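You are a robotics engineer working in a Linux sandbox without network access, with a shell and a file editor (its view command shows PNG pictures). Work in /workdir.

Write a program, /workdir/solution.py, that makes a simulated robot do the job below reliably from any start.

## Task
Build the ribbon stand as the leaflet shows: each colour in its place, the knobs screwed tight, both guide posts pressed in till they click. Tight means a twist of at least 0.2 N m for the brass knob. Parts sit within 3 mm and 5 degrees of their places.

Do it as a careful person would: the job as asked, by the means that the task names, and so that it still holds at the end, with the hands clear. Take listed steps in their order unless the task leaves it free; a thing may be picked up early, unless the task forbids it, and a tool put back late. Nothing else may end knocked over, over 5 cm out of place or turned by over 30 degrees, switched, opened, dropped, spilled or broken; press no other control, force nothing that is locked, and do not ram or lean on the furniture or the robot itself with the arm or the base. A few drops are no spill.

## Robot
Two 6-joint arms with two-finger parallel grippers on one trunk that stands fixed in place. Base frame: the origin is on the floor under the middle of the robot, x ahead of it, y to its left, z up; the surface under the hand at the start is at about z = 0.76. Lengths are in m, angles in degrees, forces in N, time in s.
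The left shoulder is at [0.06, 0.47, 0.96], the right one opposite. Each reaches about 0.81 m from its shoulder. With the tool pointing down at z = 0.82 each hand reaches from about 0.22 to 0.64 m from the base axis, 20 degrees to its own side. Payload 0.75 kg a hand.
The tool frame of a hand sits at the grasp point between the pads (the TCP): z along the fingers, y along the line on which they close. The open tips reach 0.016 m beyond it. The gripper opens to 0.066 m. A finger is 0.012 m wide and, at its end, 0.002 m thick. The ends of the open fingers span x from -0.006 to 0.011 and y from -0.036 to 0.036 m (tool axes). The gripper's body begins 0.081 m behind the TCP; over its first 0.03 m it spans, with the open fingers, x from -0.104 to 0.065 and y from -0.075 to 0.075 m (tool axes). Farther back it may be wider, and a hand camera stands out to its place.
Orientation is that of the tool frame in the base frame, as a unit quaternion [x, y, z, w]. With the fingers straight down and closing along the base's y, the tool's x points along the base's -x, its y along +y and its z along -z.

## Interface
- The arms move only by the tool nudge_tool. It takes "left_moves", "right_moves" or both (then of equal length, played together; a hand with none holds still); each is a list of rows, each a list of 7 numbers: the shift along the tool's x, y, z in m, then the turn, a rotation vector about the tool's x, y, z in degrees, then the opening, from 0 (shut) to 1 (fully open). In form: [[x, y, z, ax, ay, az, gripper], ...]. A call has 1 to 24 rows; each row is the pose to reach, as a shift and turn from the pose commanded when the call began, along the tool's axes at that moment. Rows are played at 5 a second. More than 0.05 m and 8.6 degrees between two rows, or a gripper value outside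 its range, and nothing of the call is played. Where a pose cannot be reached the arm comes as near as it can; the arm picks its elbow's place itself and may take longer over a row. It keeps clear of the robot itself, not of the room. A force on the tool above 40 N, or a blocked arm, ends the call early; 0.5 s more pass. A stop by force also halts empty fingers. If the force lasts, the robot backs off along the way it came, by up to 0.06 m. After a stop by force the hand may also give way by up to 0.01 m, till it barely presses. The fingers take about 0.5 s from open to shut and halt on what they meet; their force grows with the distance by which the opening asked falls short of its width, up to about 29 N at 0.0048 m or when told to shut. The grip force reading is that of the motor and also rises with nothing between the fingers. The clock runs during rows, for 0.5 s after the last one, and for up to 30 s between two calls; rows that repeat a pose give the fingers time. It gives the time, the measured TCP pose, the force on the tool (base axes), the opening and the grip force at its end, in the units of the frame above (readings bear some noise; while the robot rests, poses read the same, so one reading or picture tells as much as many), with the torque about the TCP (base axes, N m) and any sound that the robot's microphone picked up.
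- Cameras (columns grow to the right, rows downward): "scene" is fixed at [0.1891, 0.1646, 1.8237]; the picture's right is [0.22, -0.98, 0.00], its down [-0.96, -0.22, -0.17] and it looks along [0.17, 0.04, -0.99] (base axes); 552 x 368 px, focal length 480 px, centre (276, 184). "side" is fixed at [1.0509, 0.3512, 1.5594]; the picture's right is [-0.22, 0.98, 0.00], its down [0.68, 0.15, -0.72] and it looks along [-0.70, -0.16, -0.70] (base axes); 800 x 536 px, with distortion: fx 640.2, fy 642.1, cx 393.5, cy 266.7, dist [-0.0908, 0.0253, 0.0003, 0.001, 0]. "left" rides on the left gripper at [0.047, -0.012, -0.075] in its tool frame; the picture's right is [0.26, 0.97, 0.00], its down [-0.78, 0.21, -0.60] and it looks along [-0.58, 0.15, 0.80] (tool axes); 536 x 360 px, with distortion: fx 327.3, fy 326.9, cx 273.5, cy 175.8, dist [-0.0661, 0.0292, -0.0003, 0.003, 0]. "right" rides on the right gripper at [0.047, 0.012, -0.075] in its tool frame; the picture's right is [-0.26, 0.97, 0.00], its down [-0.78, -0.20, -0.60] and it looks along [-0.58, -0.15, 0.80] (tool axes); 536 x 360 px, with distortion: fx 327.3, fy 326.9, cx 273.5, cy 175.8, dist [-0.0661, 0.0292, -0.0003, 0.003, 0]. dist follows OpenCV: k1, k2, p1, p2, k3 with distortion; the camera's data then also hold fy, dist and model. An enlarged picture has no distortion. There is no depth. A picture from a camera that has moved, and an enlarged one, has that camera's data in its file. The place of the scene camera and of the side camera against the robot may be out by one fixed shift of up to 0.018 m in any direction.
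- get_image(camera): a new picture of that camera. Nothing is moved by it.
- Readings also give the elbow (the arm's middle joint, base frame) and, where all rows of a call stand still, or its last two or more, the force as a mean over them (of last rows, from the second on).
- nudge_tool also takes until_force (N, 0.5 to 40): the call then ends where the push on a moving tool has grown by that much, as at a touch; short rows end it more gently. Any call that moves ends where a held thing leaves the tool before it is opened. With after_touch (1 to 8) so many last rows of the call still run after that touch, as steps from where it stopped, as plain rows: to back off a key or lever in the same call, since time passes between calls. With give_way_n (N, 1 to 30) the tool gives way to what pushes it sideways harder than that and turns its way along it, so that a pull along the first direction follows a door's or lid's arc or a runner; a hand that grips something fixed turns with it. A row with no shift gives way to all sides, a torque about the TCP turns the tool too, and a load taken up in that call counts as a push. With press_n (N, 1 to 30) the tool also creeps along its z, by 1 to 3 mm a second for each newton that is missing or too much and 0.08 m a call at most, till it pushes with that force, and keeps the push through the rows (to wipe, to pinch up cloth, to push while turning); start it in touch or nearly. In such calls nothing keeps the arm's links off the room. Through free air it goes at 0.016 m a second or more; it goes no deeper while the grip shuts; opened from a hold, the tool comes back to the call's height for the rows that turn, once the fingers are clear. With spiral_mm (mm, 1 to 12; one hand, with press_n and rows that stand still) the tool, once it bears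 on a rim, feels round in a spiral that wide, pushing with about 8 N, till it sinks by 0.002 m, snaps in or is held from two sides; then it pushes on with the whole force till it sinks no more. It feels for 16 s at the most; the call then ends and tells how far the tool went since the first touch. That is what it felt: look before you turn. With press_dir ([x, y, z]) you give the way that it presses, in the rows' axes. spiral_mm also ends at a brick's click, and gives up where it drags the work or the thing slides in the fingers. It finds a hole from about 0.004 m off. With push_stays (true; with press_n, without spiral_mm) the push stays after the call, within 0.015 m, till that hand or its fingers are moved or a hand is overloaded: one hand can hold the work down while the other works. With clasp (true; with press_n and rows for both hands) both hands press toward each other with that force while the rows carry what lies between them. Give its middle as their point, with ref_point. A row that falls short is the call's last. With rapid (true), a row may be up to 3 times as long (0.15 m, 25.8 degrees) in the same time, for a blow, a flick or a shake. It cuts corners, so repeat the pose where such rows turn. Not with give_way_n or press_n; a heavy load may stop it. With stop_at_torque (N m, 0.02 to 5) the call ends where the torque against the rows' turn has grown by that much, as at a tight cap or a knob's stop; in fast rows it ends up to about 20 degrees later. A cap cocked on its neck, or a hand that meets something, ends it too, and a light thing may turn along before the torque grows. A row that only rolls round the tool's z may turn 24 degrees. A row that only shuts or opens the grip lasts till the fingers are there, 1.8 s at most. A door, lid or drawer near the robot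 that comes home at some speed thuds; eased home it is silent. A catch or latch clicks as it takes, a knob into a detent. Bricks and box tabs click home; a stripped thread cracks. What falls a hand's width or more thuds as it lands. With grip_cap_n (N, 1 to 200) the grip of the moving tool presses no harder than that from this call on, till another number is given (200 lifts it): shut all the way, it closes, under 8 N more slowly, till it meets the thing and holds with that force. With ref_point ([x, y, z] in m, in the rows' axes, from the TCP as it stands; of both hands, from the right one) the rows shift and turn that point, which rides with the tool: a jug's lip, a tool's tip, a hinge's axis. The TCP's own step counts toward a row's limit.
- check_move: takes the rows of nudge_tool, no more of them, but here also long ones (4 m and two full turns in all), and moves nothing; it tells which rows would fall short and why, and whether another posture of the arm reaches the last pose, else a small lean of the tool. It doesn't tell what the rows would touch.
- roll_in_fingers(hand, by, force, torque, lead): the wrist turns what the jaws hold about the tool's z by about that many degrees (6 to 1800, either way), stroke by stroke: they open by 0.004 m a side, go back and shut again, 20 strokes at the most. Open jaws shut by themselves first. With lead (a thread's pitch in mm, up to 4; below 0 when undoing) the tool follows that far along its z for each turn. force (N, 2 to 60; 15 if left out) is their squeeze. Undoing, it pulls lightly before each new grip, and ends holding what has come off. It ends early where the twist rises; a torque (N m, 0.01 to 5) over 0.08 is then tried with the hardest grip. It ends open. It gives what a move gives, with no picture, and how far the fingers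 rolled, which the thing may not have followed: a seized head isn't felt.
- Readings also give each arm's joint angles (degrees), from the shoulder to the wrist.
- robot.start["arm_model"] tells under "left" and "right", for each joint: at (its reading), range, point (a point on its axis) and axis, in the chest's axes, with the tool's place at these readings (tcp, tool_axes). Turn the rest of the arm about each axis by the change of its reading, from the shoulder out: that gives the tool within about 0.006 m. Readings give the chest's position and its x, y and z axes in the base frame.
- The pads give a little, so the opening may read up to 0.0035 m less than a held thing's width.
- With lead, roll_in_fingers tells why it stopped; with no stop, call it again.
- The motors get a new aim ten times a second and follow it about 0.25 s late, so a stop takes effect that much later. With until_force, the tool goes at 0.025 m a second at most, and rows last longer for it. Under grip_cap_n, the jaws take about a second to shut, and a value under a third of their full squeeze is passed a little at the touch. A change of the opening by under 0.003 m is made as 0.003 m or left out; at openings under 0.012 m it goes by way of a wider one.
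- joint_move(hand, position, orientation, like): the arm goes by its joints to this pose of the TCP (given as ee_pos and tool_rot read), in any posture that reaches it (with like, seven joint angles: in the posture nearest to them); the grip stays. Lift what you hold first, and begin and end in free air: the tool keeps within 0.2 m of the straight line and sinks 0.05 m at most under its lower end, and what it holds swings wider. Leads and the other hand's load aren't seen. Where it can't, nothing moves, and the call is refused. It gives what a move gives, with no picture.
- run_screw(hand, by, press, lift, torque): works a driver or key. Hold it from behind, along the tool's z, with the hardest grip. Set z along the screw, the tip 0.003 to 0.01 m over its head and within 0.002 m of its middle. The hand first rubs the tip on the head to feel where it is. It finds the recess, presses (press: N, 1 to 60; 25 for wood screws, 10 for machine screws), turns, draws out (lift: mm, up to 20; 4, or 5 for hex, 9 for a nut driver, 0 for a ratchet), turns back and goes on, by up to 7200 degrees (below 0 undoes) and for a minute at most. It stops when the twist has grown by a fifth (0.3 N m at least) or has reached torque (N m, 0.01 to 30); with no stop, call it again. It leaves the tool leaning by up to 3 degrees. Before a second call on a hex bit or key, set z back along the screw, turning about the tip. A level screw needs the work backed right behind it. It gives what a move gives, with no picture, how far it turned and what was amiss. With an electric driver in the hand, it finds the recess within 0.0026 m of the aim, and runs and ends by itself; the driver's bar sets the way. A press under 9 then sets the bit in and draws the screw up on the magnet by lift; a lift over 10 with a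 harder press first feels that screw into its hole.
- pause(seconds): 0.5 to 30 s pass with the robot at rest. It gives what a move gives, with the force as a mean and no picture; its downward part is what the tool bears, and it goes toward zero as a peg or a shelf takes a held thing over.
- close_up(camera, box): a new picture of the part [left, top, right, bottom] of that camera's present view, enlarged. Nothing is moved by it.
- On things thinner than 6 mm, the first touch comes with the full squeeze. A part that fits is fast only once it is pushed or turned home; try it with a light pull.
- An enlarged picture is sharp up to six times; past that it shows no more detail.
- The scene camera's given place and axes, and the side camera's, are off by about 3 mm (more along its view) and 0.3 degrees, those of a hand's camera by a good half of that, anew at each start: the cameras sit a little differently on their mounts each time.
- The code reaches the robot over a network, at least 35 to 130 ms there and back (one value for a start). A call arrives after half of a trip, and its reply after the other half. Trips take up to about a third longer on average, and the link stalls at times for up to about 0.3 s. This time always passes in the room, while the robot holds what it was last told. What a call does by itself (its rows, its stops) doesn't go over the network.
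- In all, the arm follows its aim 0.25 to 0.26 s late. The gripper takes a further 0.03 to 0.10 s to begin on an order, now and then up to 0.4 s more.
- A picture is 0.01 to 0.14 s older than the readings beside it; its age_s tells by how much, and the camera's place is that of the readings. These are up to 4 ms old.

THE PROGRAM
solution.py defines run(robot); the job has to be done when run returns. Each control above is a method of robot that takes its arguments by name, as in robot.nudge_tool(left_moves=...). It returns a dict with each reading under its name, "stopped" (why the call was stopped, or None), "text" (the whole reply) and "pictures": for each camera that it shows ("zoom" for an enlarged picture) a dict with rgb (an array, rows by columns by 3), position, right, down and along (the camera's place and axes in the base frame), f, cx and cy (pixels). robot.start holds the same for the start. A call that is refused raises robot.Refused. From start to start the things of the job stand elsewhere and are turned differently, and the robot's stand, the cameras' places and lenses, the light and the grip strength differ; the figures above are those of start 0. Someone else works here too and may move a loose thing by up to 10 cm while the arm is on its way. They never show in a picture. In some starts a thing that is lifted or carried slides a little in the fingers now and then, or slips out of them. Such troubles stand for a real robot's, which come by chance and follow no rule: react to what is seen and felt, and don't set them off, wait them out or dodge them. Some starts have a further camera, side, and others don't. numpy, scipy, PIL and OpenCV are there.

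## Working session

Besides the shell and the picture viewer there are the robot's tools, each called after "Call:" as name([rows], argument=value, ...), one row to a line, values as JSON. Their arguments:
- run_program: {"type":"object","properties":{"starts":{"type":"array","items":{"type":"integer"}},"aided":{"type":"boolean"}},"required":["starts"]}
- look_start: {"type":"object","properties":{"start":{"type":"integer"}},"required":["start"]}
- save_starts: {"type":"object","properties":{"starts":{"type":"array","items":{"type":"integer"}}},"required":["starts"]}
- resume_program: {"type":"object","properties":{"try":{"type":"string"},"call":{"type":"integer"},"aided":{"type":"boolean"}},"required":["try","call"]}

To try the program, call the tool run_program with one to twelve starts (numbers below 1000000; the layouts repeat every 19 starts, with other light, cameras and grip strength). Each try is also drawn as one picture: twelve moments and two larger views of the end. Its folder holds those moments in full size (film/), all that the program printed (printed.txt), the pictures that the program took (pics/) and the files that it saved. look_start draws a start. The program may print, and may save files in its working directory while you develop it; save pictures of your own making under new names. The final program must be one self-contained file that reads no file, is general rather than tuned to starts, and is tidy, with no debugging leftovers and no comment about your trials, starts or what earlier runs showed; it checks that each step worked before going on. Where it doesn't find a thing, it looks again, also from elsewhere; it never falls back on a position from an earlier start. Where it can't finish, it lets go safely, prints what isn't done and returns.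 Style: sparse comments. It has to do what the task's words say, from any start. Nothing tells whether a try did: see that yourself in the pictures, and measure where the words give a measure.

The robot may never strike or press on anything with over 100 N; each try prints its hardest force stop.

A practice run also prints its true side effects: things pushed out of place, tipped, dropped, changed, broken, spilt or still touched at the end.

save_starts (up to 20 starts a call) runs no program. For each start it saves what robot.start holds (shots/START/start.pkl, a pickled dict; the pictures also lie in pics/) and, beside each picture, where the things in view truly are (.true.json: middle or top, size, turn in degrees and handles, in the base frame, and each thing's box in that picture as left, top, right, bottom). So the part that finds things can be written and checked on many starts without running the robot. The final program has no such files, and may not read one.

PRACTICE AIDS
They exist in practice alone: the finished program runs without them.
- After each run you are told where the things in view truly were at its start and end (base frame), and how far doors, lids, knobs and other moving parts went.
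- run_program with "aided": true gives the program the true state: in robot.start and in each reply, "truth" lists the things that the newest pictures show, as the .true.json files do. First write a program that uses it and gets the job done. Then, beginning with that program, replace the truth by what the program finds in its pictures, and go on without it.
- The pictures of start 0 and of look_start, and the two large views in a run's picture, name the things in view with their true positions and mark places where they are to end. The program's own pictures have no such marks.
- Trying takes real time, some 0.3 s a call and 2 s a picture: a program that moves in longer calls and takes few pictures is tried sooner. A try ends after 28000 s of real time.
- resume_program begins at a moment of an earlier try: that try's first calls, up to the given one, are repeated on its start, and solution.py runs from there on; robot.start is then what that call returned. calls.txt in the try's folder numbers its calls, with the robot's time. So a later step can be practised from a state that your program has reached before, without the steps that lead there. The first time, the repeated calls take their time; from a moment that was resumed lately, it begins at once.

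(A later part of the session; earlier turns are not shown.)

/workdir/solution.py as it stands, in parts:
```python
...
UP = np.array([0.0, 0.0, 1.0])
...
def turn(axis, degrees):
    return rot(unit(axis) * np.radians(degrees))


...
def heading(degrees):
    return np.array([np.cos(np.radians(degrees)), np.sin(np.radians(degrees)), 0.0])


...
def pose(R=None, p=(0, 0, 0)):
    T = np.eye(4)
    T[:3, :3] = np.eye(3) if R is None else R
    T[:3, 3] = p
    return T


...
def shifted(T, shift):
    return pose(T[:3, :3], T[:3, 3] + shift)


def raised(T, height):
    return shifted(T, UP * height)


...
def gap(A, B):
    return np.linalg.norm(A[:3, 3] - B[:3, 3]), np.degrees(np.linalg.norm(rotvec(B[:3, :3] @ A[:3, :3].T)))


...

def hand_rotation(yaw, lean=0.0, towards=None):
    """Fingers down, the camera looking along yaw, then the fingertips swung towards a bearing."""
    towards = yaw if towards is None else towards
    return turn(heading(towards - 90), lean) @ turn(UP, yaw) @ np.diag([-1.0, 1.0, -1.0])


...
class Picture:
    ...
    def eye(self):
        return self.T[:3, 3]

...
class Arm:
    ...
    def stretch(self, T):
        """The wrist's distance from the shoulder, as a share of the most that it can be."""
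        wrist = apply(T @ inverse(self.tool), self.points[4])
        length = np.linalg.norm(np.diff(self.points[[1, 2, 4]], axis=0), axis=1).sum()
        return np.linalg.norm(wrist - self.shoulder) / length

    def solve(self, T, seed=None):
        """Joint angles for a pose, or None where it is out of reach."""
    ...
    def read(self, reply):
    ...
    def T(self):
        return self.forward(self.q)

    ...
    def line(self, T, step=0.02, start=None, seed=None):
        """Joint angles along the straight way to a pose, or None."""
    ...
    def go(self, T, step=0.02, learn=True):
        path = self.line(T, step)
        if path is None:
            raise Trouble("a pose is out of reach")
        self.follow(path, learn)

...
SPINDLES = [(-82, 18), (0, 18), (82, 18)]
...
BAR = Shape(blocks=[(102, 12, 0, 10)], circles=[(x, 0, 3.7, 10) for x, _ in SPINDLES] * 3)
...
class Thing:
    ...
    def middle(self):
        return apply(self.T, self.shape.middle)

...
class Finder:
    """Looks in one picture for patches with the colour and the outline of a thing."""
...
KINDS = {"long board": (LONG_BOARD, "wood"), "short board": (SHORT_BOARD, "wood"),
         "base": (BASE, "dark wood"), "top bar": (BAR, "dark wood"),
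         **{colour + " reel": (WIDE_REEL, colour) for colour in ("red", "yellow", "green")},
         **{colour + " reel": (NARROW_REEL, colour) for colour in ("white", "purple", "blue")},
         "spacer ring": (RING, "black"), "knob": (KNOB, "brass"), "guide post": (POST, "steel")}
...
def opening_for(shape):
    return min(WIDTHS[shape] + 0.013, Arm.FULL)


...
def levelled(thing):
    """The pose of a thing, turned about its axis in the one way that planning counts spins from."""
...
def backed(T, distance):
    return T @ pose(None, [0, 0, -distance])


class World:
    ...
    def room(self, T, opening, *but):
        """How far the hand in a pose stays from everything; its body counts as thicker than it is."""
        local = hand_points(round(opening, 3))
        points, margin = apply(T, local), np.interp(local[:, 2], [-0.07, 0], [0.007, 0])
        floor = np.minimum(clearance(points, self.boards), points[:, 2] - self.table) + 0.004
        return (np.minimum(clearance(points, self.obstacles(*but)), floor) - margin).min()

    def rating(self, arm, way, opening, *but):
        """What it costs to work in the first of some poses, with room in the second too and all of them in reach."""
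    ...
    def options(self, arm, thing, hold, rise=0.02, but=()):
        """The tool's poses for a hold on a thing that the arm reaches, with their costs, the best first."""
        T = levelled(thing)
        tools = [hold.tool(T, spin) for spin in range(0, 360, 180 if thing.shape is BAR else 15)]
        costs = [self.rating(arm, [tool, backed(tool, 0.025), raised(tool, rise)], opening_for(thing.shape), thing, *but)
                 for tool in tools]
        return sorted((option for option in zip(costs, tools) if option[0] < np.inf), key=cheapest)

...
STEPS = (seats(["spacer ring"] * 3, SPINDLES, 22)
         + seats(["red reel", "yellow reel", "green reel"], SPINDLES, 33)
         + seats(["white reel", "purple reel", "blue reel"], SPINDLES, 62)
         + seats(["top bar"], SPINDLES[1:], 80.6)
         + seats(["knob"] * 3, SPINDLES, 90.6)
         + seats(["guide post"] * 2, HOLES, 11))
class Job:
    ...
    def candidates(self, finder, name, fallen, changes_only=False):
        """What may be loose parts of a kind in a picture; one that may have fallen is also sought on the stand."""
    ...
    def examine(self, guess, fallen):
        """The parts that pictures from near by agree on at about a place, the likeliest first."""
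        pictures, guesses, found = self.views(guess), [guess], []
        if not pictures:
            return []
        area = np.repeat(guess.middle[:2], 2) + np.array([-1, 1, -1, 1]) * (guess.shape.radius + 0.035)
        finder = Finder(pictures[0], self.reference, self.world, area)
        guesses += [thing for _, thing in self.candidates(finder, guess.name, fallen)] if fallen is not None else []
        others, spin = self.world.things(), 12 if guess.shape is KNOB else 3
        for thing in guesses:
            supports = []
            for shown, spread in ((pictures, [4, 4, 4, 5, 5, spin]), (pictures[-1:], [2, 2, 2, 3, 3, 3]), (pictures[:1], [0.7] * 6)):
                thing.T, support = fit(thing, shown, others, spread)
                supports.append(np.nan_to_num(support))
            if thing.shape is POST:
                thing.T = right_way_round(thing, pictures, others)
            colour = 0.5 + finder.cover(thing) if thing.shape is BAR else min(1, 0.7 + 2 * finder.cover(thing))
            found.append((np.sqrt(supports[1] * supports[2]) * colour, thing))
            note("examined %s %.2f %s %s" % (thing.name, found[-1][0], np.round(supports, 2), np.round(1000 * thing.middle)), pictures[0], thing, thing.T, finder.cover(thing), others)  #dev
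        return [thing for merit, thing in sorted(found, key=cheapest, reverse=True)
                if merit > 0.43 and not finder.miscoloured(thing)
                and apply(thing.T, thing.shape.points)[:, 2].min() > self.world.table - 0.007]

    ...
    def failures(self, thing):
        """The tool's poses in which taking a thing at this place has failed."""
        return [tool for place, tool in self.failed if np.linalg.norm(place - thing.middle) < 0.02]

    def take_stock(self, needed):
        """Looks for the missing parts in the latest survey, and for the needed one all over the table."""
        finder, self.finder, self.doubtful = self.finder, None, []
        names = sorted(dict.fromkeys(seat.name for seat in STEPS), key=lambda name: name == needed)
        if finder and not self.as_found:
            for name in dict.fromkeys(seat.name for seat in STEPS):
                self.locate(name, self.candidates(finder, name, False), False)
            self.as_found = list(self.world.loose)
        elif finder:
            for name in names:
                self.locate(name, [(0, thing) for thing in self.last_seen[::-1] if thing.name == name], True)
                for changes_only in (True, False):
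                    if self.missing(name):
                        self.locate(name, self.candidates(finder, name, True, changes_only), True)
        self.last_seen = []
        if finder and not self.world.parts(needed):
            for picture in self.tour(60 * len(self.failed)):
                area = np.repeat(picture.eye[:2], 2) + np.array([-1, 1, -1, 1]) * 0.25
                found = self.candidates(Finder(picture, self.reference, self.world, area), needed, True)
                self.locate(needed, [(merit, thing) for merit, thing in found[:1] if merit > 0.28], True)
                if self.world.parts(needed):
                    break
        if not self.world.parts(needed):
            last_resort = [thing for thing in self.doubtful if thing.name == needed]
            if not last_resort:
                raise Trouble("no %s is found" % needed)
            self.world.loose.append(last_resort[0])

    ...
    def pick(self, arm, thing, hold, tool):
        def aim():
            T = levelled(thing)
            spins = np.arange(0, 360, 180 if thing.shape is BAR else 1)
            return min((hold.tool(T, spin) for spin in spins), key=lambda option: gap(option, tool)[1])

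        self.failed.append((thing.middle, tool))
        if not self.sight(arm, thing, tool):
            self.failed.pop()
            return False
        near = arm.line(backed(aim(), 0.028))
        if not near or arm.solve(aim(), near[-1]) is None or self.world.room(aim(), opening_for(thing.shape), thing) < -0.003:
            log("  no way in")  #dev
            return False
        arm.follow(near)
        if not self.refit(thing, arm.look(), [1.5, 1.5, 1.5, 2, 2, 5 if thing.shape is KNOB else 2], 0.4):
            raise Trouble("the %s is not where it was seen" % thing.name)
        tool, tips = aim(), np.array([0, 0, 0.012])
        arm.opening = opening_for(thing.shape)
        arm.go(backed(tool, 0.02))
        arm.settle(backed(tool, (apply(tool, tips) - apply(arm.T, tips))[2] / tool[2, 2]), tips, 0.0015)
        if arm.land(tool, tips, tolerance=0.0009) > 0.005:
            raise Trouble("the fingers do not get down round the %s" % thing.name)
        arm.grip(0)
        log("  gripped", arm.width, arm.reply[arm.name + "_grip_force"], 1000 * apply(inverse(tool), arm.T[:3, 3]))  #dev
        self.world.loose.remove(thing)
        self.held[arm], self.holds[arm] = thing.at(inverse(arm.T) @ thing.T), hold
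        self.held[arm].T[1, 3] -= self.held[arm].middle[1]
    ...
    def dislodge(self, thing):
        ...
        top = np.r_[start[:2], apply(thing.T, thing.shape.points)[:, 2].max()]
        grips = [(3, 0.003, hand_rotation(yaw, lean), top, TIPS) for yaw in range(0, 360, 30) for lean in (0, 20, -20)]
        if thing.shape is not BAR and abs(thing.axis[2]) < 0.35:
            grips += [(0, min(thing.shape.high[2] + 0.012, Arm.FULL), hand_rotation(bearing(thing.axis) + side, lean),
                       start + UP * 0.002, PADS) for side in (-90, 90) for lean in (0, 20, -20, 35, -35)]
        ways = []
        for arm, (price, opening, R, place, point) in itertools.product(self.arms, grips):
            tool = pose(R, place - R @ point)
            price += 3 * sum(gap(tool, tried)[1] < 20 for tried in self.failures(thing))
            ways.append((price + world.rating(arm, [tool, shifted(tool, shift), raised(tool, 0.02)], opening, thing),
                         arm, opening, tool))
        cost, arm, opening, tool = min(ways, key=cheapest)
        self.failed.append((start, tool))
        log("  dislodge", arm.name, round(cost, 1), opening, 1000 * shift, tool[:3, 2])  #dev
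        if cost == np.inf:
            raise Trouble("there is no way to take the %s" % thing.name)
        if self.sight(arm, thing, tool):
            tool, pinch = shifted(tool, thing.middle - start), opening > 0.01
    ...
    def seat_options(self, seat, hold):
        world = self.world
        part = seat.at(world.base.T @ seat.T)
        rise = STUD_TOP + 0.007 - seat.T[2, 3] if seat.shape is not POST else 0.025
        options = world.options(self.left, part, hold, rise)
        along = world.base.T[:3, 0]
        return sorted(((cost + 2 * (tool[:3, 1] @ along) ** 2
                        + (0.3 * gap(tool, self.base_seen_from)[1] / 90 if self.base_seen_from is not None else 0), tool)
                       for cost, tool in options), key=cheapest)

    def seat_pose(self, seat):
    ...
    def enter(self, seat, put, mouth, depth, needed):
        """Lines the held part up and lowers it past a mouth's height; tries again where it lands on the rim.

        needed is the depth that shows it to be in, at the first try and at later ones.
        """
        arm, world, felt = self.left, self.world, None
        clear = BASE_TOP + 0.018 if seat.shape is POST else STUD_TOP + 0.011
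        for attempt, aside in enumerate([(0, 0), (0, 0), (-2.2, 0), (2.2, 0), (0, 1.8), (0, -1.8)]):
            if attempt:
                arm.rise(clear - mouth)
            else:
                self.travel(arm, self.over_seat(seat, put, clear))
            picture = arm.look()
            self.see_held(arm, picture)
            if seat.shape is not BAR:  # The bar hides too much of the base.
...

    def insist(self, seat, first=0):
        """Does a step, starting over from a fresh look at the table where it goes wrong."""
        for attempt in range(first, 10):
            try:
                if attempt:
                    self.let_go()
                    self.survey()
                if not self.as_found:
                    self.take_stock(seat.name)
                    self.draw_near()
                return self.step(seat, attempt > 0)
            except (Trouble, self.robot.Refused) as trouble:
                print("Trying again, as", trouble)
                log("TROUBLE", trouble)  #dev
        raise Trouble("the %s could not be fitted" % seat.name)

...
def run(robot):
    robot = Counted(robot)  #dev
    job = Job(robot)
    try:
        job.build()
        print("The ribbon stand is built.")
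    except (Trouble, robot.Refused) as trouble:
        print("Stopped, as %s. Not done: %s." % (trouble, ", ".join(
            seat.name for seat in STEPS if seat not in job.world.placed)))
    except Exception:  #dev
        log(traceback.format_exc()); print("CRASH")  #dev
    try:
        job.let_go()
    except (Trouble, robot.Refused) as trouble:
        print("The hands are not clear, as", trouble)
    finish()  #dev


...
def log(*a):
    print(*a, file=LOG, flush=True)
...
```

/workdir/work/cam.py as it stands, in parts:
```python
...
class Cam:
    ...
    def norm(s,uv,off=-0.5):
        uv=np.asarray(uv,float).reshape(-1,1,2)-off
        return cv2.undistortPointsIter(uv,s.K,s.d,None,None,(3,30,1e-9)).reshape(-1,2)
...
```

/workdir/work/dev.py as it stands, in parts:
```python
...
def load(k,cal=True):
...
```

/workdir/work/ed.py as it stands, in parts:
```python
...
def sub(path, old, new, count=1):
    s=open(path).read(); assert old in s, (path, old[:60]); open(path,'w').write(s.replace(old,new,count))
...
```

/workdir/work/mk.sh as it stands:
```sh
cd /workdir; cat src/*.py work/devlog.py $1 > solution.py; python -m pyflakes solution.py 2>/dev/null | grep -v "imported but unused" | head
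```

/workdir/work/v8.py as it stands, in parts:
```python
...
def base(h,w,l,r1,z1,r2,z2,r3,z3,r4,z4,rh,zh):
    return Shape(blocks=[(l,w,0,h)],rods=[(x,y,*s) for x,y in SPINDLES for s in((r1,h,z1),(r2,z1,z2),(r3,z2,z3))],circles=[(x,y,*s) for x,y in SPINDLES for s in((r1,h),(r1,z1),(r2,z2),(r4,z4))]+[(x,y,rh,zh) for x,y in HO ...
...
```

```bash
cd /workdir; grep -H "draw near" runs/0[3-4]*/log.txt | sed 's/runs.//' | awk '{print}' | tail -30; cat work/devlog.py | head -80; ls runs | tail -14; ls runs/048_start1995
```

```text
039_start1957/log.txt:  draw near [-21.65  12.5    0.  ] 0.9604473890924473 0.9862068313489049
039_start1958/log.txt:  draw near [-12.5   21.65   0.  ] 0.9594999999999999 0.9742707180540495
043_start1976/log.txt:  draw near [-21.65  12.5    0.  ] 0.9603143298002205 0.9860805928884192
043_start1977/log.txt:  draw near [-12.5   21.65   0.  ] 0.9594999999999999 0.9750082925575275
043_start1983/log.txt:  draw near [ 0. 15.  0.] 0.9584999999999999 0.9604348231700216
048_start1995/log.txt:  draw near [-21.65  12.5    0.  ] 0.9603313207614927 0.986068398561043
048_start1996/log.txt:  draw near [-12.5   21.65   0.  ] 0.9594999999999999 0.974598291251507


import pickle, time, traceback, os, re, io
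np.set_printoptions(precision=2, suppress=True, linewidth=170)
LOG = open("log.txt", "w")
NOTES = []
DATA = []
def log(*a):
    print(*a, file=LOG, flush=True)
class Counted:
    def __init__(self, robot, count=0, start=None):
        self._r, self.count, self.start, self.Refused, self.time = robot, count, start or robot.start, robot.Refused, 0
    def __getattr__(self, name):
        f = getattr(self._r, name)
        def call(**k):
            self.count += 1
            reply = f(**k)
            self.time = reply.get("time_s", self.time)
            if name not in ("close_up", "get_image"):
                odd = [l for l in reply.get("text", "").split("\n") if l.strip() and not re.match(r"(left_|right_|time_s|chest |left joints|right joints)", l)]
                keys = {k: v for k, v in reply.items() if not re.match(r"(left_|right_|time_s|chest |text|pictures|stopped|truth|left joints|right joints)", k)}
                if odd or keys:
                    log("  HEARD", self.count, reply.get("time_s"), [l[:150] for l in odd], keys)
            return reply
        return call
VERBOSE = [False]
def heard(arm, reply):
    pass
LEARN = []
def learned(arm, j, side, travel):
    LEARN.append((arm.name, j, side, travel, arm.reading, arm.reading[j] - arm.command[j]))
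def played(arm):
    if arm.command is not None:
        DATA.append((arm.name, arm.robot.count, arm.robot.time, arm.reading, arm.command, arm.force, arm.reply[arm.name + "_ft_torque"], arm.T, arm.lag.copy()))
        if VERBOSE[0]: log("      ", arm.robot.count, "q", arm.reading, "lag", arm.reading - arm.command, "F", arm.force, np.round(1000 * arm.T[:3, 3], 1), "w %.1f" % (1000 * arm.width))
def note(what, picture, thing, T, support, others, arm=None):
    new = thing.at(T)
    R = arm.T[:3, :3] if arm else np.eye(3)
    d = (new.middle - thing.middle) @ R * 1000
    a = np.degrees(rotvec(T[:3, :3] @ thing.T[:3, :3].T)) @ R
    extra = ""
    if arm:
        G = inverse(arm.T) @ T
        extra = "G %s %s w %.1f" % (np.round(G[:3, 3] * 1000, 1), np.round(G[:3, 2], 3), arm.width * 1000)
    log("  #%d" % len(NOTES), what, "%.2f" % support, np.round(d, 1), np.round(a, 1), extra)
    NOTES.append(dict(what=what, jpg=cv2.imencode(".jpg", picture.rgb, [1, 93])[1], T=picture.T, f=picture.f, centre=picture.centre,
                      hands=([(picture.arm.forward(picture.joints + picture.arm.offset), picture.opening)] if picture.arm else []) + picture.other_hands, thing=(thing.name, thing.T, T), others=[(o.name, o.T) for o in others]))
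def keep(what, picture):
    log("  #%d" % len(NOTES), what)
    NOTES.append(dict(what=what, jpg=cv2.imencode(".jpg", picture.rgb, [1, 90])[1], T=picture.T, f=picture.f, centre=picture.centre, hands=[], thing=None, others=[]))
def finish():
    log("CPU", time.process_time())
    pickle.dump(NOTES, open("notes.pkl", "wb"))
    pickle.dump((DATA, LEARN), open("data.pkl", "wb"))
def named():
    G = globals()
    table = {n: v for n, v in G.items() if isinstance(v, Shape) or (isinstance(v, type) and n in ("Job", "Arm", "World", "Thing", "Hold", "Overhead", "Picture"))}
    table.update({"step%d" % k: s for k, s in enumerate(STEPS)})
    return table
def snapshot(job, label, *extra):
    table = {id(v): n for n, v in named().items()}
    table[id(job.robot)] = "robot"; table[id(job.reference)] = "reference"
    class P(pickle.Pickler):
        def persistent_id(self, o):
            return table.get(id(o))
        def reducer_override(self, o):
            if id(type(o)) in table:
                d = {k: v for k, v in o.__dict__.items() if k not in ("smooth", "finger_faces", "hidden")}
                if "finder" in d: d["finder"] = None
                if "reply" in d: d["reply"] = {k: v for k, v in d["reply"].items() if k != "pictures"}
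                return object.__new__, (type(o),), d
            return NotImplemented
    if not os.path.exists("ref.pkl"):
        r = job.reference
        pickle.dump(dict(start=job.robot.start, jpg=cv2.imencode(".jpg", r.rgb, [1, 97])[1], d={k: getattr(r, k) for k in ("given", "T", "f", "centre", "arm", "joints", "opening", "other_hands")}), open("ref.pkl", "wb"))
    b = io.BytesIO(); P(b).dump((job, extra))
    open("snap%d.pkl" % job.robot.count, "wb").write(b.getvalue())
    log("  SNAP", job.robot.count, label, job.robot.time, "cpu", round(time.process_time()))
def restore(robot, run, count):
    ref = pickle.load(open("/workdir/runs/%s/ref.pkl" % run, "rb"))
046_start1982
047_start1979
048_start1995
048_start1996
048_start1997
048_start1998
048_start1999
048_start2003
048_start2007
048_start2008
048_start2010
048_start2011
048_start2012
048_start2013
calls.txt
data.pkl
film
film.png
log.txt
notes.pkl
pics
printed.txt
ref.pkl
snap1097.pkl
snap1233.pkl
snap1260.pkl
snap1296.pkl
snap1361.pkl
snap1397.pkl
snap1439.pkl
snap144.pkl
snap165.pkl
snap185.pkl
snap201.pkl
snap218.pkl
snap232.pkl
snap248.pkl
snap265.pkl
snap281.pkl
snap311.pkl
snap344.pkl
snap361.pkl
snap375.pkl
snap392.pkl
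snap444.pkl
snap462.pkl
snap477.pkl
snap491.pkl
snap507.pkl
snap525.pkl
snap558.pkl
snap619.pkl
snap635.pkl
snap683.pkl
snap788.pkl
snap838.pkl
snap934.pkl
snap984.pkl
solution.py
```

```bash
cd /workdir; grep -n -E "STEP|TROUBLE|fit base|found base|HEARD|stroke|draw near" runs/048_start1995/log.txt | cut -c1-190 | sed -n '40,140p'
```

```text
283:TROUBLE the top bar is not where it was seen
285:  #109 fit base 0.81 [ 0.1 -0.  -0.9] [-0.  -0.1 -0.2] 
286:STEP top bar True
288:  #110 fit base 0.64 [0.1 0.1 0.5] [ 0.1 -0.   0.1] 
331:  #128 fit base 0.74 [-0.2  0.1 -0.1] [ 0. -0. -0.] 
334:STEP knob False
363:  #142 fit base 0.59 [ 0.6 -0.3 -0.1] [ 0.1 -0.   0. ] 
369:    stroke twist 0.13 w 26.1 [ 3.3 -2.4  7.6]
379:    stroke twist 0.10 w 26.1 [-0.1 -0.2  8.5]
385:    stroke twist 0.01 w 26.1 [ 0.1 -0.3  5.6]
391:    stroke twist 0.05 w 26.4 [-0.2 -0.2  8.5]
397:    stroke twist 0.06 w 26.1 [-1.3  1.3  6.6]
406:    stroke twist 0.08 w 26.1 [ 1.  -0.8 10.3]
412:  HEARD 767 1213.4 ['stopped in row 3 (left hand): the torque grew by the amount asked; the commanded pose is now the measured one'] {}
426:    stroke twist 0.44 w 26.1 [ 0.2 -2.8  6.5]
428:  #143 fit base 0.71 [-0.3 -0.9  0.1] [0.  0.  0.2] 
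431:STEP knob False
457:  #155 fit base 0.68 [0.  0.3 0. ] [-0.1 -0.   0.1] 
463:    stroke twist 0.09 w 26.1 [ 8.8 -5.7  9.8]
469:    stroke twist 0.08 w 26.1 [ 4.4 -2.  10.7]
474:    stroke twist 0.09 w 26.4 [ 4.1 -3.   9. ]
479:    stroke twist 0.09 w 26.1 [ 3.9 -2.6  8.6]
486:    stroke twist 0.08 w 26.1 [ 3.6 -2.7  8.9]
495:    stroke twist 0.06 w 26.4 [-2.4  2.2  4.8]
500:  HEARD 919 1491.8 ['stopped in row 24 (left hand): the torque grew by the amount asked; the commanded pose is now the measured one'] {}
508:    stroke twist 0.46 w 26.1 [ 6.3 -5.4 10.9]
510:  #156 fit base 0.70 [-0.4  0.   0. ] [-0.1  0.   0.3] 
513:STEP knob False
540:  #168 fit base nan [0.  0.1 0.3] [-0.  -0.1 -0.1] 
547:    stroke twist 0.02 w 26.1 [ 2.8 -2.3 12.5]
552:    stroke twist -0.00 w 26.1 [-11.8   7.7   2.4]
560:    stroke twist 0.07 w 26.1 [11.5 -7.6 12.5]
567:    stroke twist 0.05 w 26.1 [10.9 -8.  15.2]
577:    stroke twist 0.03 w 26.4 [ 9.1 -7.  14.7]
583:    stroke twist 0.05 w 26.1 [-0.1  0.   5.9]
588:  HEARD 1070 1761.8 ['stopped in row 9 (left hand): the held thing left the tool; the commanded pose is now the measured one'] {}
589:TROUBLE the left arm was stopped: stopped in row 9 (left hand): the held thing left the tool; the commanded pose is now the measured one
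591:  #170 fit base 0.47 [ 3.7  3.3 -0.6] [ 0.  -0.   0.8] 
592:  found base 0.39 [428.76 162.99 807.55]
593:STEP knob True
595:  #171 fit base 0.50 [-5.1  1.1  1.6] [-0.2 -0.2  0. ] 
665:  #202 fit base nan [-0.  -0.4 -0. ] [-0.   0.  -0.1] 
671:  HEARD 1246 2139.9 ['stopped in row 3 (left hand): the torque grew by the amount asked; the commanded pose is now the measured one'] {}
679:    stroke twist 0.45 w 26.1 [ 8.3 -4.5 10.5]
681:  #203 fit base 0.60 [-0.5  0.9 -0. ] [0.  0.  0.5] 
684:STEP guide post False
687:  #205 fit base 0.71 [ 1.1 -0.8 -1.2] [0.1 0.1 0.2] 
690:TROUBLE the guide post is not where it was seen
692:  #208 fit base 0.90 [-0.9  0.3 -0.7] [ 0.  -0.  -0.2] 
693:STEP guide post True
695:  #209 fit base 0.70 [ 1.1 -0.3  0.4] [ 0.1 -0.1  0.2] 
736:  #226 fit base 0.86 [ 0.2 -0.3  0.1] [-0.   0.  -0.3] 
741:  #228 fit base 0.82 [-0.1 -0.1  0.1] [-0.   0.  -0.1] 
745:  #229 fit base 0.64 [-0.2  0.2 -0.1] [ 0.  -0.   0.1] 
751:  HEARD 1393 2371.7 ['heard: snap'] {'heard': 'snap'}
753:  #231 fit base 0.66 [-0.3  0.  -0.1] [ 0.  -0.   0.3] 
756:STEP guide post False
777:  #241 fit base nan [-0.4  0.2  0. ] [ 0.  -0.  -0.1] 
781:  #242 fit base 0.68 [-0.2  0.5 -0.1] [ 0.   0.  -0.1] 
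788:  HEARD 1465 2475.7 ['heard: snap'] {'heard': 'snap'}
790:  #244 fit base 0.68 [0.1 0.1 0. ] [ 0.  -0.  -0.1] 
```

```bash
cd /workdir; sed -n '536,682p' runs/048_start1995/log.txt | cut -c1-170 | grep -v "found\|examined"; cat runs/048_start1995/printed.txt | tail -40 | cut -c1-250
```

```text
  gripped 0.0261 33.1 [-0.28 -0.76  1.09]
  #166 held knob 0.78 [-0.6  0.   1. ] [ 0.   0.4 -0.8] G [-0.4  0.1 19.9] [ 0.   -0.01 -1.  ] w 26.1
  SNAP 984 fetched 1588.4 cpu 103
  #167 held knob 0.77 [0.1 0.  0.3] [-0.   0.4  0.4] G [-0.3  0.1 20.2] [-0.01 -0.01 -1.  ] w 26.1
  #168 fit base nan [0.  0.1 0.3] [-0.  -0.1 -0.1] 
    settled 6 [-0.05  0.61] above 3.9 askew 0.00
    sunk 4 above 3.7 beyond 1.45 [-6.2  3.  12.8]
  entered -1.3 [ 1.01 -1.12  5.45]
    push [-13.7   8.1   1.9] [527.14 163.   868.51] 
    push [-5.6  3.8  6.7] [527.12 163.04 868.5 ] 
    push [ 0.4  1.1 12.1] [527.13 163.13 868.4 ] 
    stroke twist 0.02 w 26.1 [ 2.8 -2.3 12.5]
    tips above bar 8.8
    regrip [-0.53  0.61  1.99] tilt 0.5
    settled 0 [-0.53  0.61] above -0.0 askew 0.00
    push [ 8.8 -5.  14. ] [526.9  163.55 866.89] 
    stroke twist -0.00 w 26.1 [-11.8   7.7   2.4]
    tips above bar 7.1
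    regrip [0.41 0.61 4.7 ] tilt 0.5
    settled 0 [ 0.43 -0.53] above 1.3 askew 0.11
    sunk 1 above -0.1 beyond 0.09 [-6.5  3.5  2.6]
    regrip [ 0.56 -0.21  0.05] tilt 0.6
    settled 0 [ 0.56 -0.21] above -0.0 askew 0.00
    push [12.9 -7.9 12.8] [526.23 164.52 868.15] 
    stroke twist 0.07 w 26.1 [11.5 -7.6 12.5]
    tips above bar 8.4
    regrip [ 1.07 -0.21  1.14] tilt 0.5
    settled 1 [0.52 0.05] above 0.4 askew 0.35
    push [-10.9   8.7   0.9] [526.33 164.02 866.56] 
    push [-7.3  6.   5.6] [526.33 164.12 866.56] 
    push [-2.7  0.9  8.5] [526.34 164.11 866.55] 
    stroke twist 0.05 w 26.1 [10.9 -8.  15.2]
    tips above bar 6.7
    regrip [-0.02  0.54  3.52] tilt 0.2
    settled 0 [ 0.16 -0.61] above 0.6 askew 0.75
    sunk 0 above 0.6 beyond -0.00 [-0.3  1.4 -5.7]
    regrip [ 0.07 -0.55 -0.64] tilt 0.6
    settled 0 [ 0.07 -0.55] above -0.0 askew 0.00
    push [-12.2   7.5   2.3] [526.74 164.19 870.14] 
    push [-11.9   7.8   5.7] [526.75 164.19 870.13] 
    push [ 4.7 -3.7 13.4] [526.75 164.27 870.15] 
    stroke twist 0.03 w 26.4 [ 9.1 -7.  14.7]
    tips above bar 10.2
    regrip [-0.23  0.61  0.83] tilt 0.4
    settled 0 [-0.23  0.61] above -0.0 askew 0.00
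    push [ 2.6 -0.8  7.3] [526.81 163.62 867.76] 
    push [-3.7  0.5  8.8] [526.89 163.64 867.76] 
    stroke twist 0.05 w 26.1 [-0.1  0.   5.9]
    tips above bar 7.7
    regrip [-0.98  1.02  2.03] tilt 0.3
    settled 3 [0.06 0.06] above -2.7 askew 0.77
    push [ 8.9 -6.  12.8] [527.69 162.64 867.16] 
  HEARD 1070 1761.8 ['stopped in row 9 (left hand): the held thing left the tool; the commanded pose is now the measured one'] {}
TROUBLE the left arm was stopped: stopped in row 9 (left hand): the held thing left the tool; the commanded pose is now the measured one
  #169 survey
  #170 fit base 0.47 [ 3.7  3.3 -0.6] [ 0.  -0.   0.8] 
STEP knob True
  SNAP 1097 step 1779.8 cpu 107
  #171 fit base 0.50 [-5.1  1.1  1.6] [-0.2 -0.2  0. ] 
  seat [ 4.41 -0.1   0.65] 6.3
    peg 8.7 -8.6
    peg 8.5 -8.5
    peg -0.3 -7.9
    peg -1.1 -7.8
    peg -0.7 1.6
    peg -0.3 -6.8
  plan 0 0.0
  #198 fit knob 0.77 [-0.1 -0.4 -1.6] [-0.7 -0.9 -0.3] 
  #199 fit knob 0.82 [ 0.2 -0.1 -0.4] [-0.3  0.2 -0.2] 
    settled 0 [-0.77 -0.69] above -0.0 askew 0.04
    settled 1 [-0.01  0.29] above 5.8 askew 0.22
    sunk 1 above -0.3 beyond 0.03 [-4.   2.3  2.2]
  gripped 0.0261 32.6 [ 0.62 -0.04  0.58]
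  #200 held knob 0.68 [-0.  -0.   0.2] [-0.2  0.  -0.3] G [-0.9  0.1 19.6] [ 0.01 -0.01 -1.  ] w 26.1
  SNAP 1233 fetched 2126.7 cpu 187
  #201 held knob 0.74 [-0.2  0.1  0.3] [0.1 0.2 1.2] G [-1.   0.1 19.9] [ 0.01 -0.01 -1.  ] w 26.1
  #202 fit base nan [-0.  -0.4 -0. ] [-0.   0.  -0.1] 
    settled 3 [ 0.15 -0.04] above 4.9 askew 0.45
    sunk 2 above -0.0 beyond 0.28 [-0.8  1.5 -1.4]
  entered -5.0 [0.63 0.57 1.67]
    push [ 2.1  0.3 -0.5] [506.2  173.   864.18] 
    push [ 8.4 -4.3  8.9] [506.24 173.23 862.48] 
  HEARD 1246 2139.9 ['stopped in row 3 (left hand): the torque grew by the amount asked; the commanded pose is now the measured one'] {}
    push [ 6.2 -3.6  5. ] [506.24 173.24 862.48] 
    push [1.  0.  6.1] [506.25 173.24 862.47] 
    push [10.9 -7.1 12.3] [506.34 173.34 862.47] 
    tighten j6 -25.4 lag 2.40 twist 0.33 w 26.1 [11.5 -6.7 12.8]
    tighten j6 -22.7 lag 2.68 twist 0.39 w 26.1 [10.9 -8.  11.8]
    tighten j6 -20.0 lag 2.99 twist 0.40 w 26.1 [ 7.1 -4.6 10.7]
    tighten j6 -16.9 lag 2.87 twist 0.45 w 26.1 [ 8.3 -4.5 10.5]
    stroke twist 0.45 w 26.1 [ 8.3 -4.5 10.5]
    tips above bar 3.5
  #203 fit base 0.60 [-0.5  0.9 -0. ] [0.  0.  0.5] 
  #204 fit knob 0.73 [ 0.5 -0.  -0.1] [-0.3  0.4  1.1] 
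Trying again, as the yellow reel is not where it was seen
Trying again, as the top bar is not where it was seen
Trying again, as the left arm was stopped: stopped in row 9 (left hand): the held thing left the tool; the commanded pose is now the measured one
Trying again, as the guide post is not where it was seen
The ribbon stand is built.
```

View /workdir/runs/048_start1995/film.png

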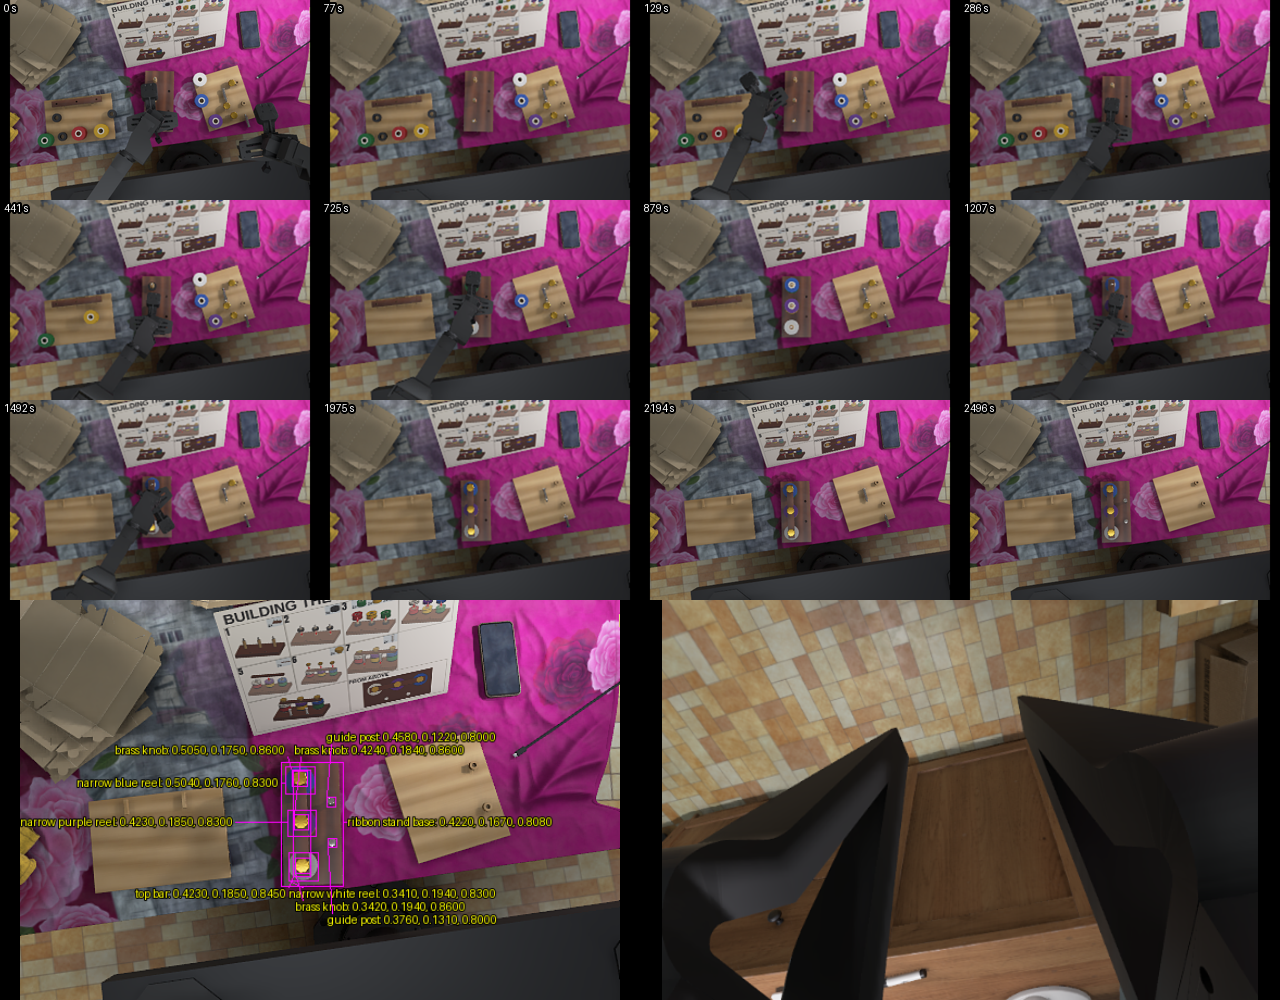

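```bash
cd /workdir; python - <<'E'
import pickle, numpy as np
np.set_printoptions(precision=2, suppress=True, linewidth=190)
D,L=pickle.load(open('runs/048_start1995/data.pkl','rb'))
for d in D:
    if 1062<=d[1]<=1082: print(d[0],d[1],d[2],d[3],d[3]-d[4],d[5],np.round(1000*d[7][:3,3],1))
E
sed -n 1066,1078p runs/048_start1995/calls.txt | cut -c1-220
```

```text
left 1062 1742.5 [ 33.49  48.16  50.59  -1.23  82.91 164.8 ] [ 0.01  1.44  1.05  0.07 -0.67 -0.15] [12.3 -7.5  1. ] [525.2 165.1 872.1]
left 1063 1743.5 [ 33.47  48.18  49.94  -1.24  82.84 164.82] [-0.01  1.46  0.41  0.05  0.46 -0.14] [-2.1  1.8 -0.8] [527.8 163.7 875.2]
left 1064 1744.4 [ 33.44  48.14  50.44  -1.07  82.73 164.78] [-0.04  1.42  0.91 -0.09 -0.57 -0.17] [11.9 -8.   2.2] [526.3 164.4 873. ]
left 1065 1745.2 [ 33.49  48.16  49.8   -1.11  82.99 164.82] [ 0.01  1.44  0.27 -0.12  0.37  0.03] [-9.8  6.5 -2.3] [527.5 163.1 876.1]
left 1066 1746.6 [ 33.5   48.14  49.83  -1.03  82.86 164.82] [ 0.02  1.42  0.3  -0.04  0.23  0.03] [ 8.6 -6.1  3.8] [527.6 162.6 876.2]
left 1067 1747.5 [ 33.5   48.12  49.88  -1.03  82.8  164.81] [  0.01   0.1    0.12  -0.04   0.18 331.09] [ 8.9 -6.  12.8] [527.7 162.6 876.2]
left 1072 1763.6 [  33.31   48.41   49.72   -1.25   82.12 -165.9 ] [ 0.01  1.48  0.29 -0.06  0.12 -0.01] [ 6.1 -4.7 -2.9] [531.3 163.3 874.2]
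left 1073 1765.0 [  33.29   48.33   49.75   -1.22   82.07 -166.01] [-0.01  1.4   0.33 -0.02  0.07 -0.12] [ 5.9 -4.2 -1.6] [531.5 163.3 874.8]
left 1074 1766.3 [  33.31   46.54   45.45   -1.24   87.09 -165.68] [ 0.01  1.65  0.46 -0.05 -0.19  0.21] [-1.   0.8 -5.4] [532.5 162.4 914.7]
left 1076 1768.5 [  33.29   46.09   43.55   -1.24   88.96 -165.65] [-0.02  1.49  0.49 -0.05 -0.22  0.25] [-1.2  0.5 -5.5] [533.1 162.4 929.1]
left 1077 1773.9 [-39.22  14.47  70.05   0.47  95.42 -70.79] [-0.99  1.47  0.69  1.36 -0.52 -0.96] [10.1  8.2  3.4] [ 398.8  741.3 1066.3]
left 1078 1778.2 [-93.35  -8.4   89.37   0.31 100.55   0.45] [-1.56  1.99  0.78  1.14 -0.45 -1.44] [0.1 9.7 5.2] [  45.9  778.4 1114.6]
1066 1746.6 s nudge_tool
1067 1747.5 s nudge_tool
1068 1752.9 s nudge_tool
1069 1758.2 s nudge_tool
1070 1761.8 s nudge_tool
1071 1762.9 s pause
1072 1763.6 s nudge_tool
1073 1765.0 s nudge_tool
1074 1766.3 s nudge_tool
1075 1767.4 s pause
1076 1768.5 s nudge_tool
1077 1773.9 s nudge_tool
1078 1778.2 s nudge_tool
```

```bash
cd /workdir; cat work/cont.py work/cont2.py work/cases.py work/ed.py; cat src/*.py | grep -v '#dev$' > work/final.py; python -m pyflakes work/final.py; awk 'length > 120 {print FILENAME": "FNR": "length": "$0}' work/final.py | cut -c1-200
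```

```text
snapshot_ = snapshot
def run(robot):
    t0 = robot.start["time_s"]
    run_, call, _, steps = min(CASES, key=lambda r: abs(r[2] - t0))
    job, extra = restore(robot, run_, call)
    try:
        for k, seat in enumerate(STEPS[len(job.world.placed):][:steps]):
            job.insist(seat, 7 if k == 0 else 0)
            print("done", seat.name)
        job.let_go()
    except Exception:
        log(traceback.format_exc()); print(traceback.format_exc()[-600:])
    finish()

def snapshot(*a): pass
def run(robot):
    t0 = robot.start["time_s"]
    run_, call, _, steps = min(CASES, key=lambda r: abs(r[2] - t0))
    job, (seat, put) = restore(robot, run_, call)
    def fetch(seat):
        del job.fetch
        return put
    job.fetch = fetch
    try:
        for k, seat in enumerate(STEPS[len(job.world.placed):][:steps]):
            job.insist(seat)
            print("done", seat.name)
        job.let_go()
    except Exception:
        log(traceback.format_exc()); print(traceback.format_exc()[-600:])
    finish()

CASES = [("043_start1979", 1000, 1748.0, 2), ("043_start1993", 1182, 2136.1, 1), ("043_start1982", 1038, 1691.1, 2), ("043_start1978", 985, 1658.2, 1)]
import re
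def sub(path, old, new, count=1):
    s=open(path).read(); assert old in s, (path, old[:60]); open(path,'w').write(s.replace(old,new,count))
def between(path, a, b, new):
    s=open(path).read(); i=s.index(a); j=s.index(b,i); open(path,'w').write(s[:i]+new+s[j:])
A='src/a_core.py'; B='src/b_calib.py'; C='src/c_model.py'; D='src/d_find.py'; E='src/e_plan.py'; F='src/f_job.py'
work/final.py: 231: 122:         self.camera = pose(turn(UP, 90 - 15 * self.side) @ turn([1, 0, 0], -36.6), [0.0472, -0.0125 * self.side, -0.0754])
work/final.py: 579: 122:         area = np.clip(np.repeat(picture.eye[:2], 2) + [-0.42, 0.42, -0.42, 0.42], area[[0, 0, 2, 2]], area[[1, 1, 3, 3]])
work/final.py: 724: 121:              rods=[(x, y, *size) for x, y in SPINDLES for size in ((8, 22, 78.6), (6.5, 78.6, 80.6), (2.9, 80.6, 96.3))],
work/final.py: 943: 122:     """The pose of a ring or reel at about this place, had it tipped off a board's edge; an empty list if far from one."""
work/final.py: 1153: 121:             for sense in (1, -1) for lean in (0, -15, 15, -30, 30, -45, 45) for height, price in heights[abs(lean) > 40]]
work/final.py: 1238: 121:         costs = [self.rating(arm, [tool, backed(tool, 0.025), raised(tool, rise)], opening_for(thing.shape), thing, *but)
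work/final.py: 1294: 123:     return [Thing(name, KINDS[name][0], pose(None, np.array([x, y, height]) / 1000)) for name, (x, y) in zip(names, spots)]
work/final.py: 1433: 133:             for shown, spread in ((pictures, [4, 4, 4, 5, 5, spin]), (pictures[-1:], [2, 2, 2, 3, 3, 3]), (pictures[:1], [0.7] * 6)):
work/final.py: 1578: 126:         if not near or arm.solve(aim(), near[-1]) is None or self.world.room(aim(), opening_for(thing.shape), thing) < -0.003:
work/final.py: 1690: 123:             options = [(hold.cost + cost + 3 * sum(gap(tool, tried)[1] < 20 for tried in self.failures(thing)), hold, tool)
work/final.py: 1702: 121:                         + (0.3 * gap(tool, self.base_seen_from)[1] / 90 if self.base_seen_from is not None else 0), tool)
work/final.py: 1766: 122:                     cost = (0.03 / room) ** 4 + sum((joints[5] / 165) ** 8 + (joints[3] / 60) ** 2 + (45 / joints[2]) ** 4
work/final.py: 2040: 137:             return max(0.945, *(arm.stretch(shifted(tool, shift)) for tool in tools)) + 0.012 * shift.any() + 0.1 * np.linalg.norm(shift)
work/final.py: 2042: 122:         shift = min((length * heading(way) for length in (0, 0.015, 0.025, 0.035) for way in range(0, 360, 15)), key=cost)
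python3.13: No module named pyflakes
```

```bash
cd /workdir; python - <<'E'
exec(open('work/ed.py').read())
sub(A,'''        self.camera = pose(turn(UP, 90 - 15 * self.side) @ turn([1, 0, 0], -36.6), [0.0472, -0.0125 * self.side, -0.0754])
''','''        self.camera = pose(turn(UP, 90 - 15 * self.side) @ turn([1, 0, 0], -36.6),
                           [0.0472, -0.0125 * self.side, -0.0754])
''')
sub(B,'''        area = np.clip(np.repeat(picture.eye[:2], 2) + [-0.42, 0.42, -0.42, 0.42], area[[0, 0, 2, 2]], area[[1, 1, 3, 3]])
''','''        area = np.clip(square(picture.eye, 0.42), area[[0, 0, 2, 2]], area[[1, 1, 3, 3]])
''')
sub(A,'''def hand_rotation(''','''def square(point, half):
    """The area round a point: x from, x to, y from, y to."""
    return np.repeat(point[:2], 2) + np.array([-half, half, -half, half])


def hand_rotation(''')
sub(F,'''        area = np.repeat(guess.middle[:2], 2) + np.array([-1, 1, -1, 1]) * (guess.shape.radius + 0.035)
        finder = Finder(pictures[0], self.reference, self.world, area)
''','''        finder = Finder(pictures[0], self.reference, self.world, square(guess.middle, guess.shape.radius + 0.035))
''')
sub(F,'''                area = np.repeat(picture.eye[:2], 2) + np.array([-1, 1, -1, 1]) * 0.25
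                found = self.candidates(Finder(picture, self.reference, self.world, area), needed, True)
''','''                near = Finder(picture, self.reference, self.world, square(picture.eye, 0.25))
                found = self.candidates(near, needed, True)
''')
sub(C,'''             rods=[(x, y, *size) for x, y in SPINDLES for size in ((8, 22, 78.6), (6.5, 78.6, 80.6), (2.9, 80.6, 96.3))],
''','''             rods=[(x, y, *size) for x, y in SPINDLES
                   for size in ((8, 22, 78.6), (6.5, 78.6, 80.6), (2.9, 80.6, 96.3))],
''')
sub(D,'''    """The pose of a ring or reel at about this place, had it tipped off a board's edge; an empty list if far from one."""''',
 '''    """The poses of a ring or reel at about this place, had it tipped off a board's edge."""''')
sub(E,'''            for sense in (1, -1) for lean in (0, -15, 15, -30, 30, -45, 45) for height, price in heights[abs(lean) > 40]]''',
'''            for sense in (1, -1) for lean in (0, -15, 15, -30, 30, -45, 45)
            for height, price in heights[abs(lean) > 40]]''')
sub(E,'''        T = levelled(thing)
        tools = [hold.tool(T, spin) for spin in range(0, 360, 180 if thing.shape is BAR else 15)]
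        costs = [self.rating(arm, [tool, backed(tool, 0.025), raised(tool, rise)], opening_for(thing.shape), thing, *but)
''','''        T, opening = levelled(thing), opening_for(thing.shape)
        tools = [hold.tool(T, spin) for spin in range(0, 360, 180 if thing.shape is BAR else 15)]
        costs = [self.rating(arm, [tool, backed(tool, 0.025), raised(tool, rise)], opening, thing, *but)
''')
sub(F,'''    return [Thing(name, KINDS[name][0], pose(None, np.array([x, y, height]) / 1000)) for name, (x, y) in zip(names, spots)]''',
'''    return [Thing(name, KINDS[name][0], pose(None, np.r_[spot, height] / 1000)) for name, spot in zip(names, spots)]''')
sub(F,'''            for shown, spread in ((pictures, [4, 4, 4, 5, 5, spin]), (pictures[-1:], [2, 2, 2, 3, 3, 3]), (pictures[:1], [0.7] * 6)):
''','''            for shown, spread in ((pictures, [4, 4, 4, 5, 5, spin]), (pictures[-1:], [2, 2, 2, 3, 3, 3]),
                                  (pictures[:1], [0.7] * 6)):
''')
sub(F,'''        near = arm.line(backed(aim(), 0.028))
        if not near or arm.solve(aim(), near[-1]) is None or self.world.room(aim(), opening_for(thing.shape), thing) < -0.003:
''','''        near, opening = arm.line(backed(aim(), 0.028)), opening_for(thing.shape)
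        if not near or arm.solve(aim(), near[-1]) is None or self.world.room(aim(), opening, thing) < -0.003:
''')
sub(F,'''        arm.opening = opening_for(thing.shape)
        arm.go(backed(tool, 0.02))''','''        arm.opening = opening
        arm.go(backed(tool, 0.02))''')
sub(F,'''            options = [(hold.cost + cost + 3 * sum(gap(tool, tried)[1] < 20 for tried in self.failures(thing)), hold, tool)
''','''            options = [(hold.cost + cost + self.penalty(thing, tool), hold, tool)
''')
sub(F,'''            price += 3 * sum(gap(tool, tried)[1] < 20 for tried in self.failures(thing))
''','''            price += self.penalty(thing, tool)
''')
sub(F,'''    def take_stock(self, needed):''','''    def penalty(self, thing, tool):
        return 3 * sum(gap(tool, tried)[1] < 20 for tried in self.failures(thing))

    def take_stock(self, needed):''')
sub(F,'''        along = world.base.T[:3, 0]
        return sorted(((cost + 2 * (tool[:3, 1] @ along) ** 2
                        + (0.3 * gap(tool, self.base_seen_from)[1] / 90 if self.base_seen_from is not None else 0), tool)
                       for cost, tool in options), key=cheapest)
''','''        along, seen = world.base.T[:3, 0], self.base_seen_from
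        return sorted(((cost + 2 * (tool[:3, 1] @ along) ** 2 + (0 if seen is None else gap(tool, seen)[1] / 300), tool)
                       for cost, tool in options), key=cheapest)
''')
sub(F,'''                    cost = (0.03 / room) ** 4 + sum((joints[5] / 165) ** 8 + (joints[3] / 60) ** 2 + (45 / joints[2]) ** 4
                                                    for joints in (p, q))
''','''                    cost = (0.03 / room) ** 4 + sum(
                        (joints[5] / 165) ** 8 + (joints[3] / 60) ** 2 + (45 / joints[2]) ** 4 for joints in (p, q))
''')
sub(F,'''            return max(0.945, *(arm.stretch(shifted(tool, shift)) for tool in tools)) + 0.012 * shift.any() + 0.1 * np.linalg.norm(shift)

        shift = min((length * heading(way) for length in (0, 0.015, 0.025, 0.035) for way in range(0, 360, 15)), key=cost)
''','''            stretch = max(0.945, *(arm.stretch(shifted(tool, shift)) for tool in tools))
            return stretch + 0.012 * shift.any() + 0.1 * np.linalg.norm(shift)

        shift = min((length * heading(way) for length in (0, 0.015, 0.025) for way in range(0, 360, 15)), key=cost)
''')
sub(F,'''        arm, world, felt = self.left, self.world, None
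        clear =''','''        arm, felt = self.left, None
        world = self.world  #dev
        clear =''')
sub(F,'''    def insist(self, seat, first=0):
        """Does a step, starting over from a fresh look at the table where it goes wrong."""
        for attempt in range(first, 10):
            try:
''','''    def insist(self, seat):
        """Does a step, starting over from a fresh look at the table where it goes wrong."""
        for attempt in range(10):
            if attempt < self.__dict__.get("first", 0): continue  #dev
            self.first = 0  #dev
            try:
''')
sub(F,'''            except (Trouble, self.robot.Refused) as trouble:
                print("Trying again, as", trouble)
                log("TROUBLE", trouble)  #dev
''','''            except (Trouble, self.robot.Refused, ValueError, cv2.error) as trouble:
                print("Trying again, as", trouble)
                log("TROUBLE", trouble)  #dev
                if not isinstance(trouble, Trouble): log(traceback.format_exc()); print("ODD ERROR")  #dev
''')
sub(F,'''    except (Trouble, robot.Refused) as trouble:
        print("Stopped, as %s. Not done: %s." % (trouble, ", ".join(
            seat.name for seat in STEPS if seat not in job.world.placed)))
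    except Exception:  #dev
        log(traceback.format_exc()); print("CRASH")  #dev
''','''    except Exception as trouble:
        log(traceback.format_exc())  #dev
        print("Stopped, as %s. Not done: %s." % (trouble, ", ".join(
            seat.name for seat in STEPS if seat not in job.world.placed)))
''')
sub('work/cont.py','''job.insist(seat, 7 if k == 0 else 0)''','''job.first = 7 if k == 0 else 0; job.insist(seat)''')
E
cat > work/final.sh <<'E'
cd /workdir; cat src/*.py | grep -v '#dev$' > solution.py; python work/lint.py solution.py
E
cat > work/lint.py <<'E'
import ast, sys, builtins, symtable, re, collections
src=open(sys.argv[1]).read(); tree=ast.parse(src)
for i,l in enumerate(src.split('\n'),1):
    if len(l)>120: print('long',i,len(l))
    if l.rstrip()!=l: print('trailing',i)
top=symtable.symtable(src,'s','exec')
G={s.get_name() for s in top.get_symbols() if s.is_assigned() or s.is_imported()}|set(dir(builtins))
def walk(t):
    for s in t.get_symbols():
        if s.is_global() and s.is_referenced() and s.get_name() not in G: print('undefined',t.get_name(),s.get_name())
    for c in t.get_children(): walk(c)
walk(top)
for f in ast.walk(tree):
    if isinstance(f,ast.FunctionDef):
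        st={n.id for n in ast.walk(f) if isinstance(n,ast.Name) and isinstance(n.ctx,ast.Store)}|{a.arg for a in f.args.args}
        ld={n.id for n in ast.walk(f) if isinstance(n,ast.Name) and isinstance(n.ctx,ast.Load)}
        for n in st-ld-{'_','self'}: print('unused',f.name,n)
words=collections.Counter(re.findall(r'[A-Za-z_]\w*',src))
for n in ast.walk(tree):
    if isinstance(n,(ast.FunctionDef,ast.ClassDef)) and words[n.name]<2 and not n.name.startswith('__') and n.name!='run': print('never used',n.name)
for n in G-set(dir(builtins)):
    if words[n]<2 and n!='run': print('global never used',n)
stored={n.attr for n in ast.walk(tree) if isinstance(n,ast.Attribute) and isinstance(n.ctx,ast.Store)}
loaded={n.attr for n in ast.walk(tree) if isinstance(n,ast.Attribute) and isinstance(n.ctx,ast.Load)}
print('attrs never read',stored-loaded)
print(len(src.split('\n')),'lines')
E
sh work/final.sh
```

```text
attrs never read set()
2102 lines
```

```bash
cd /workdir; sh work/mk.sh; cp -r src work/src_049; python -c "import ast;ast.parse(open('solution.py').read())"
```

```text
(no output)
```

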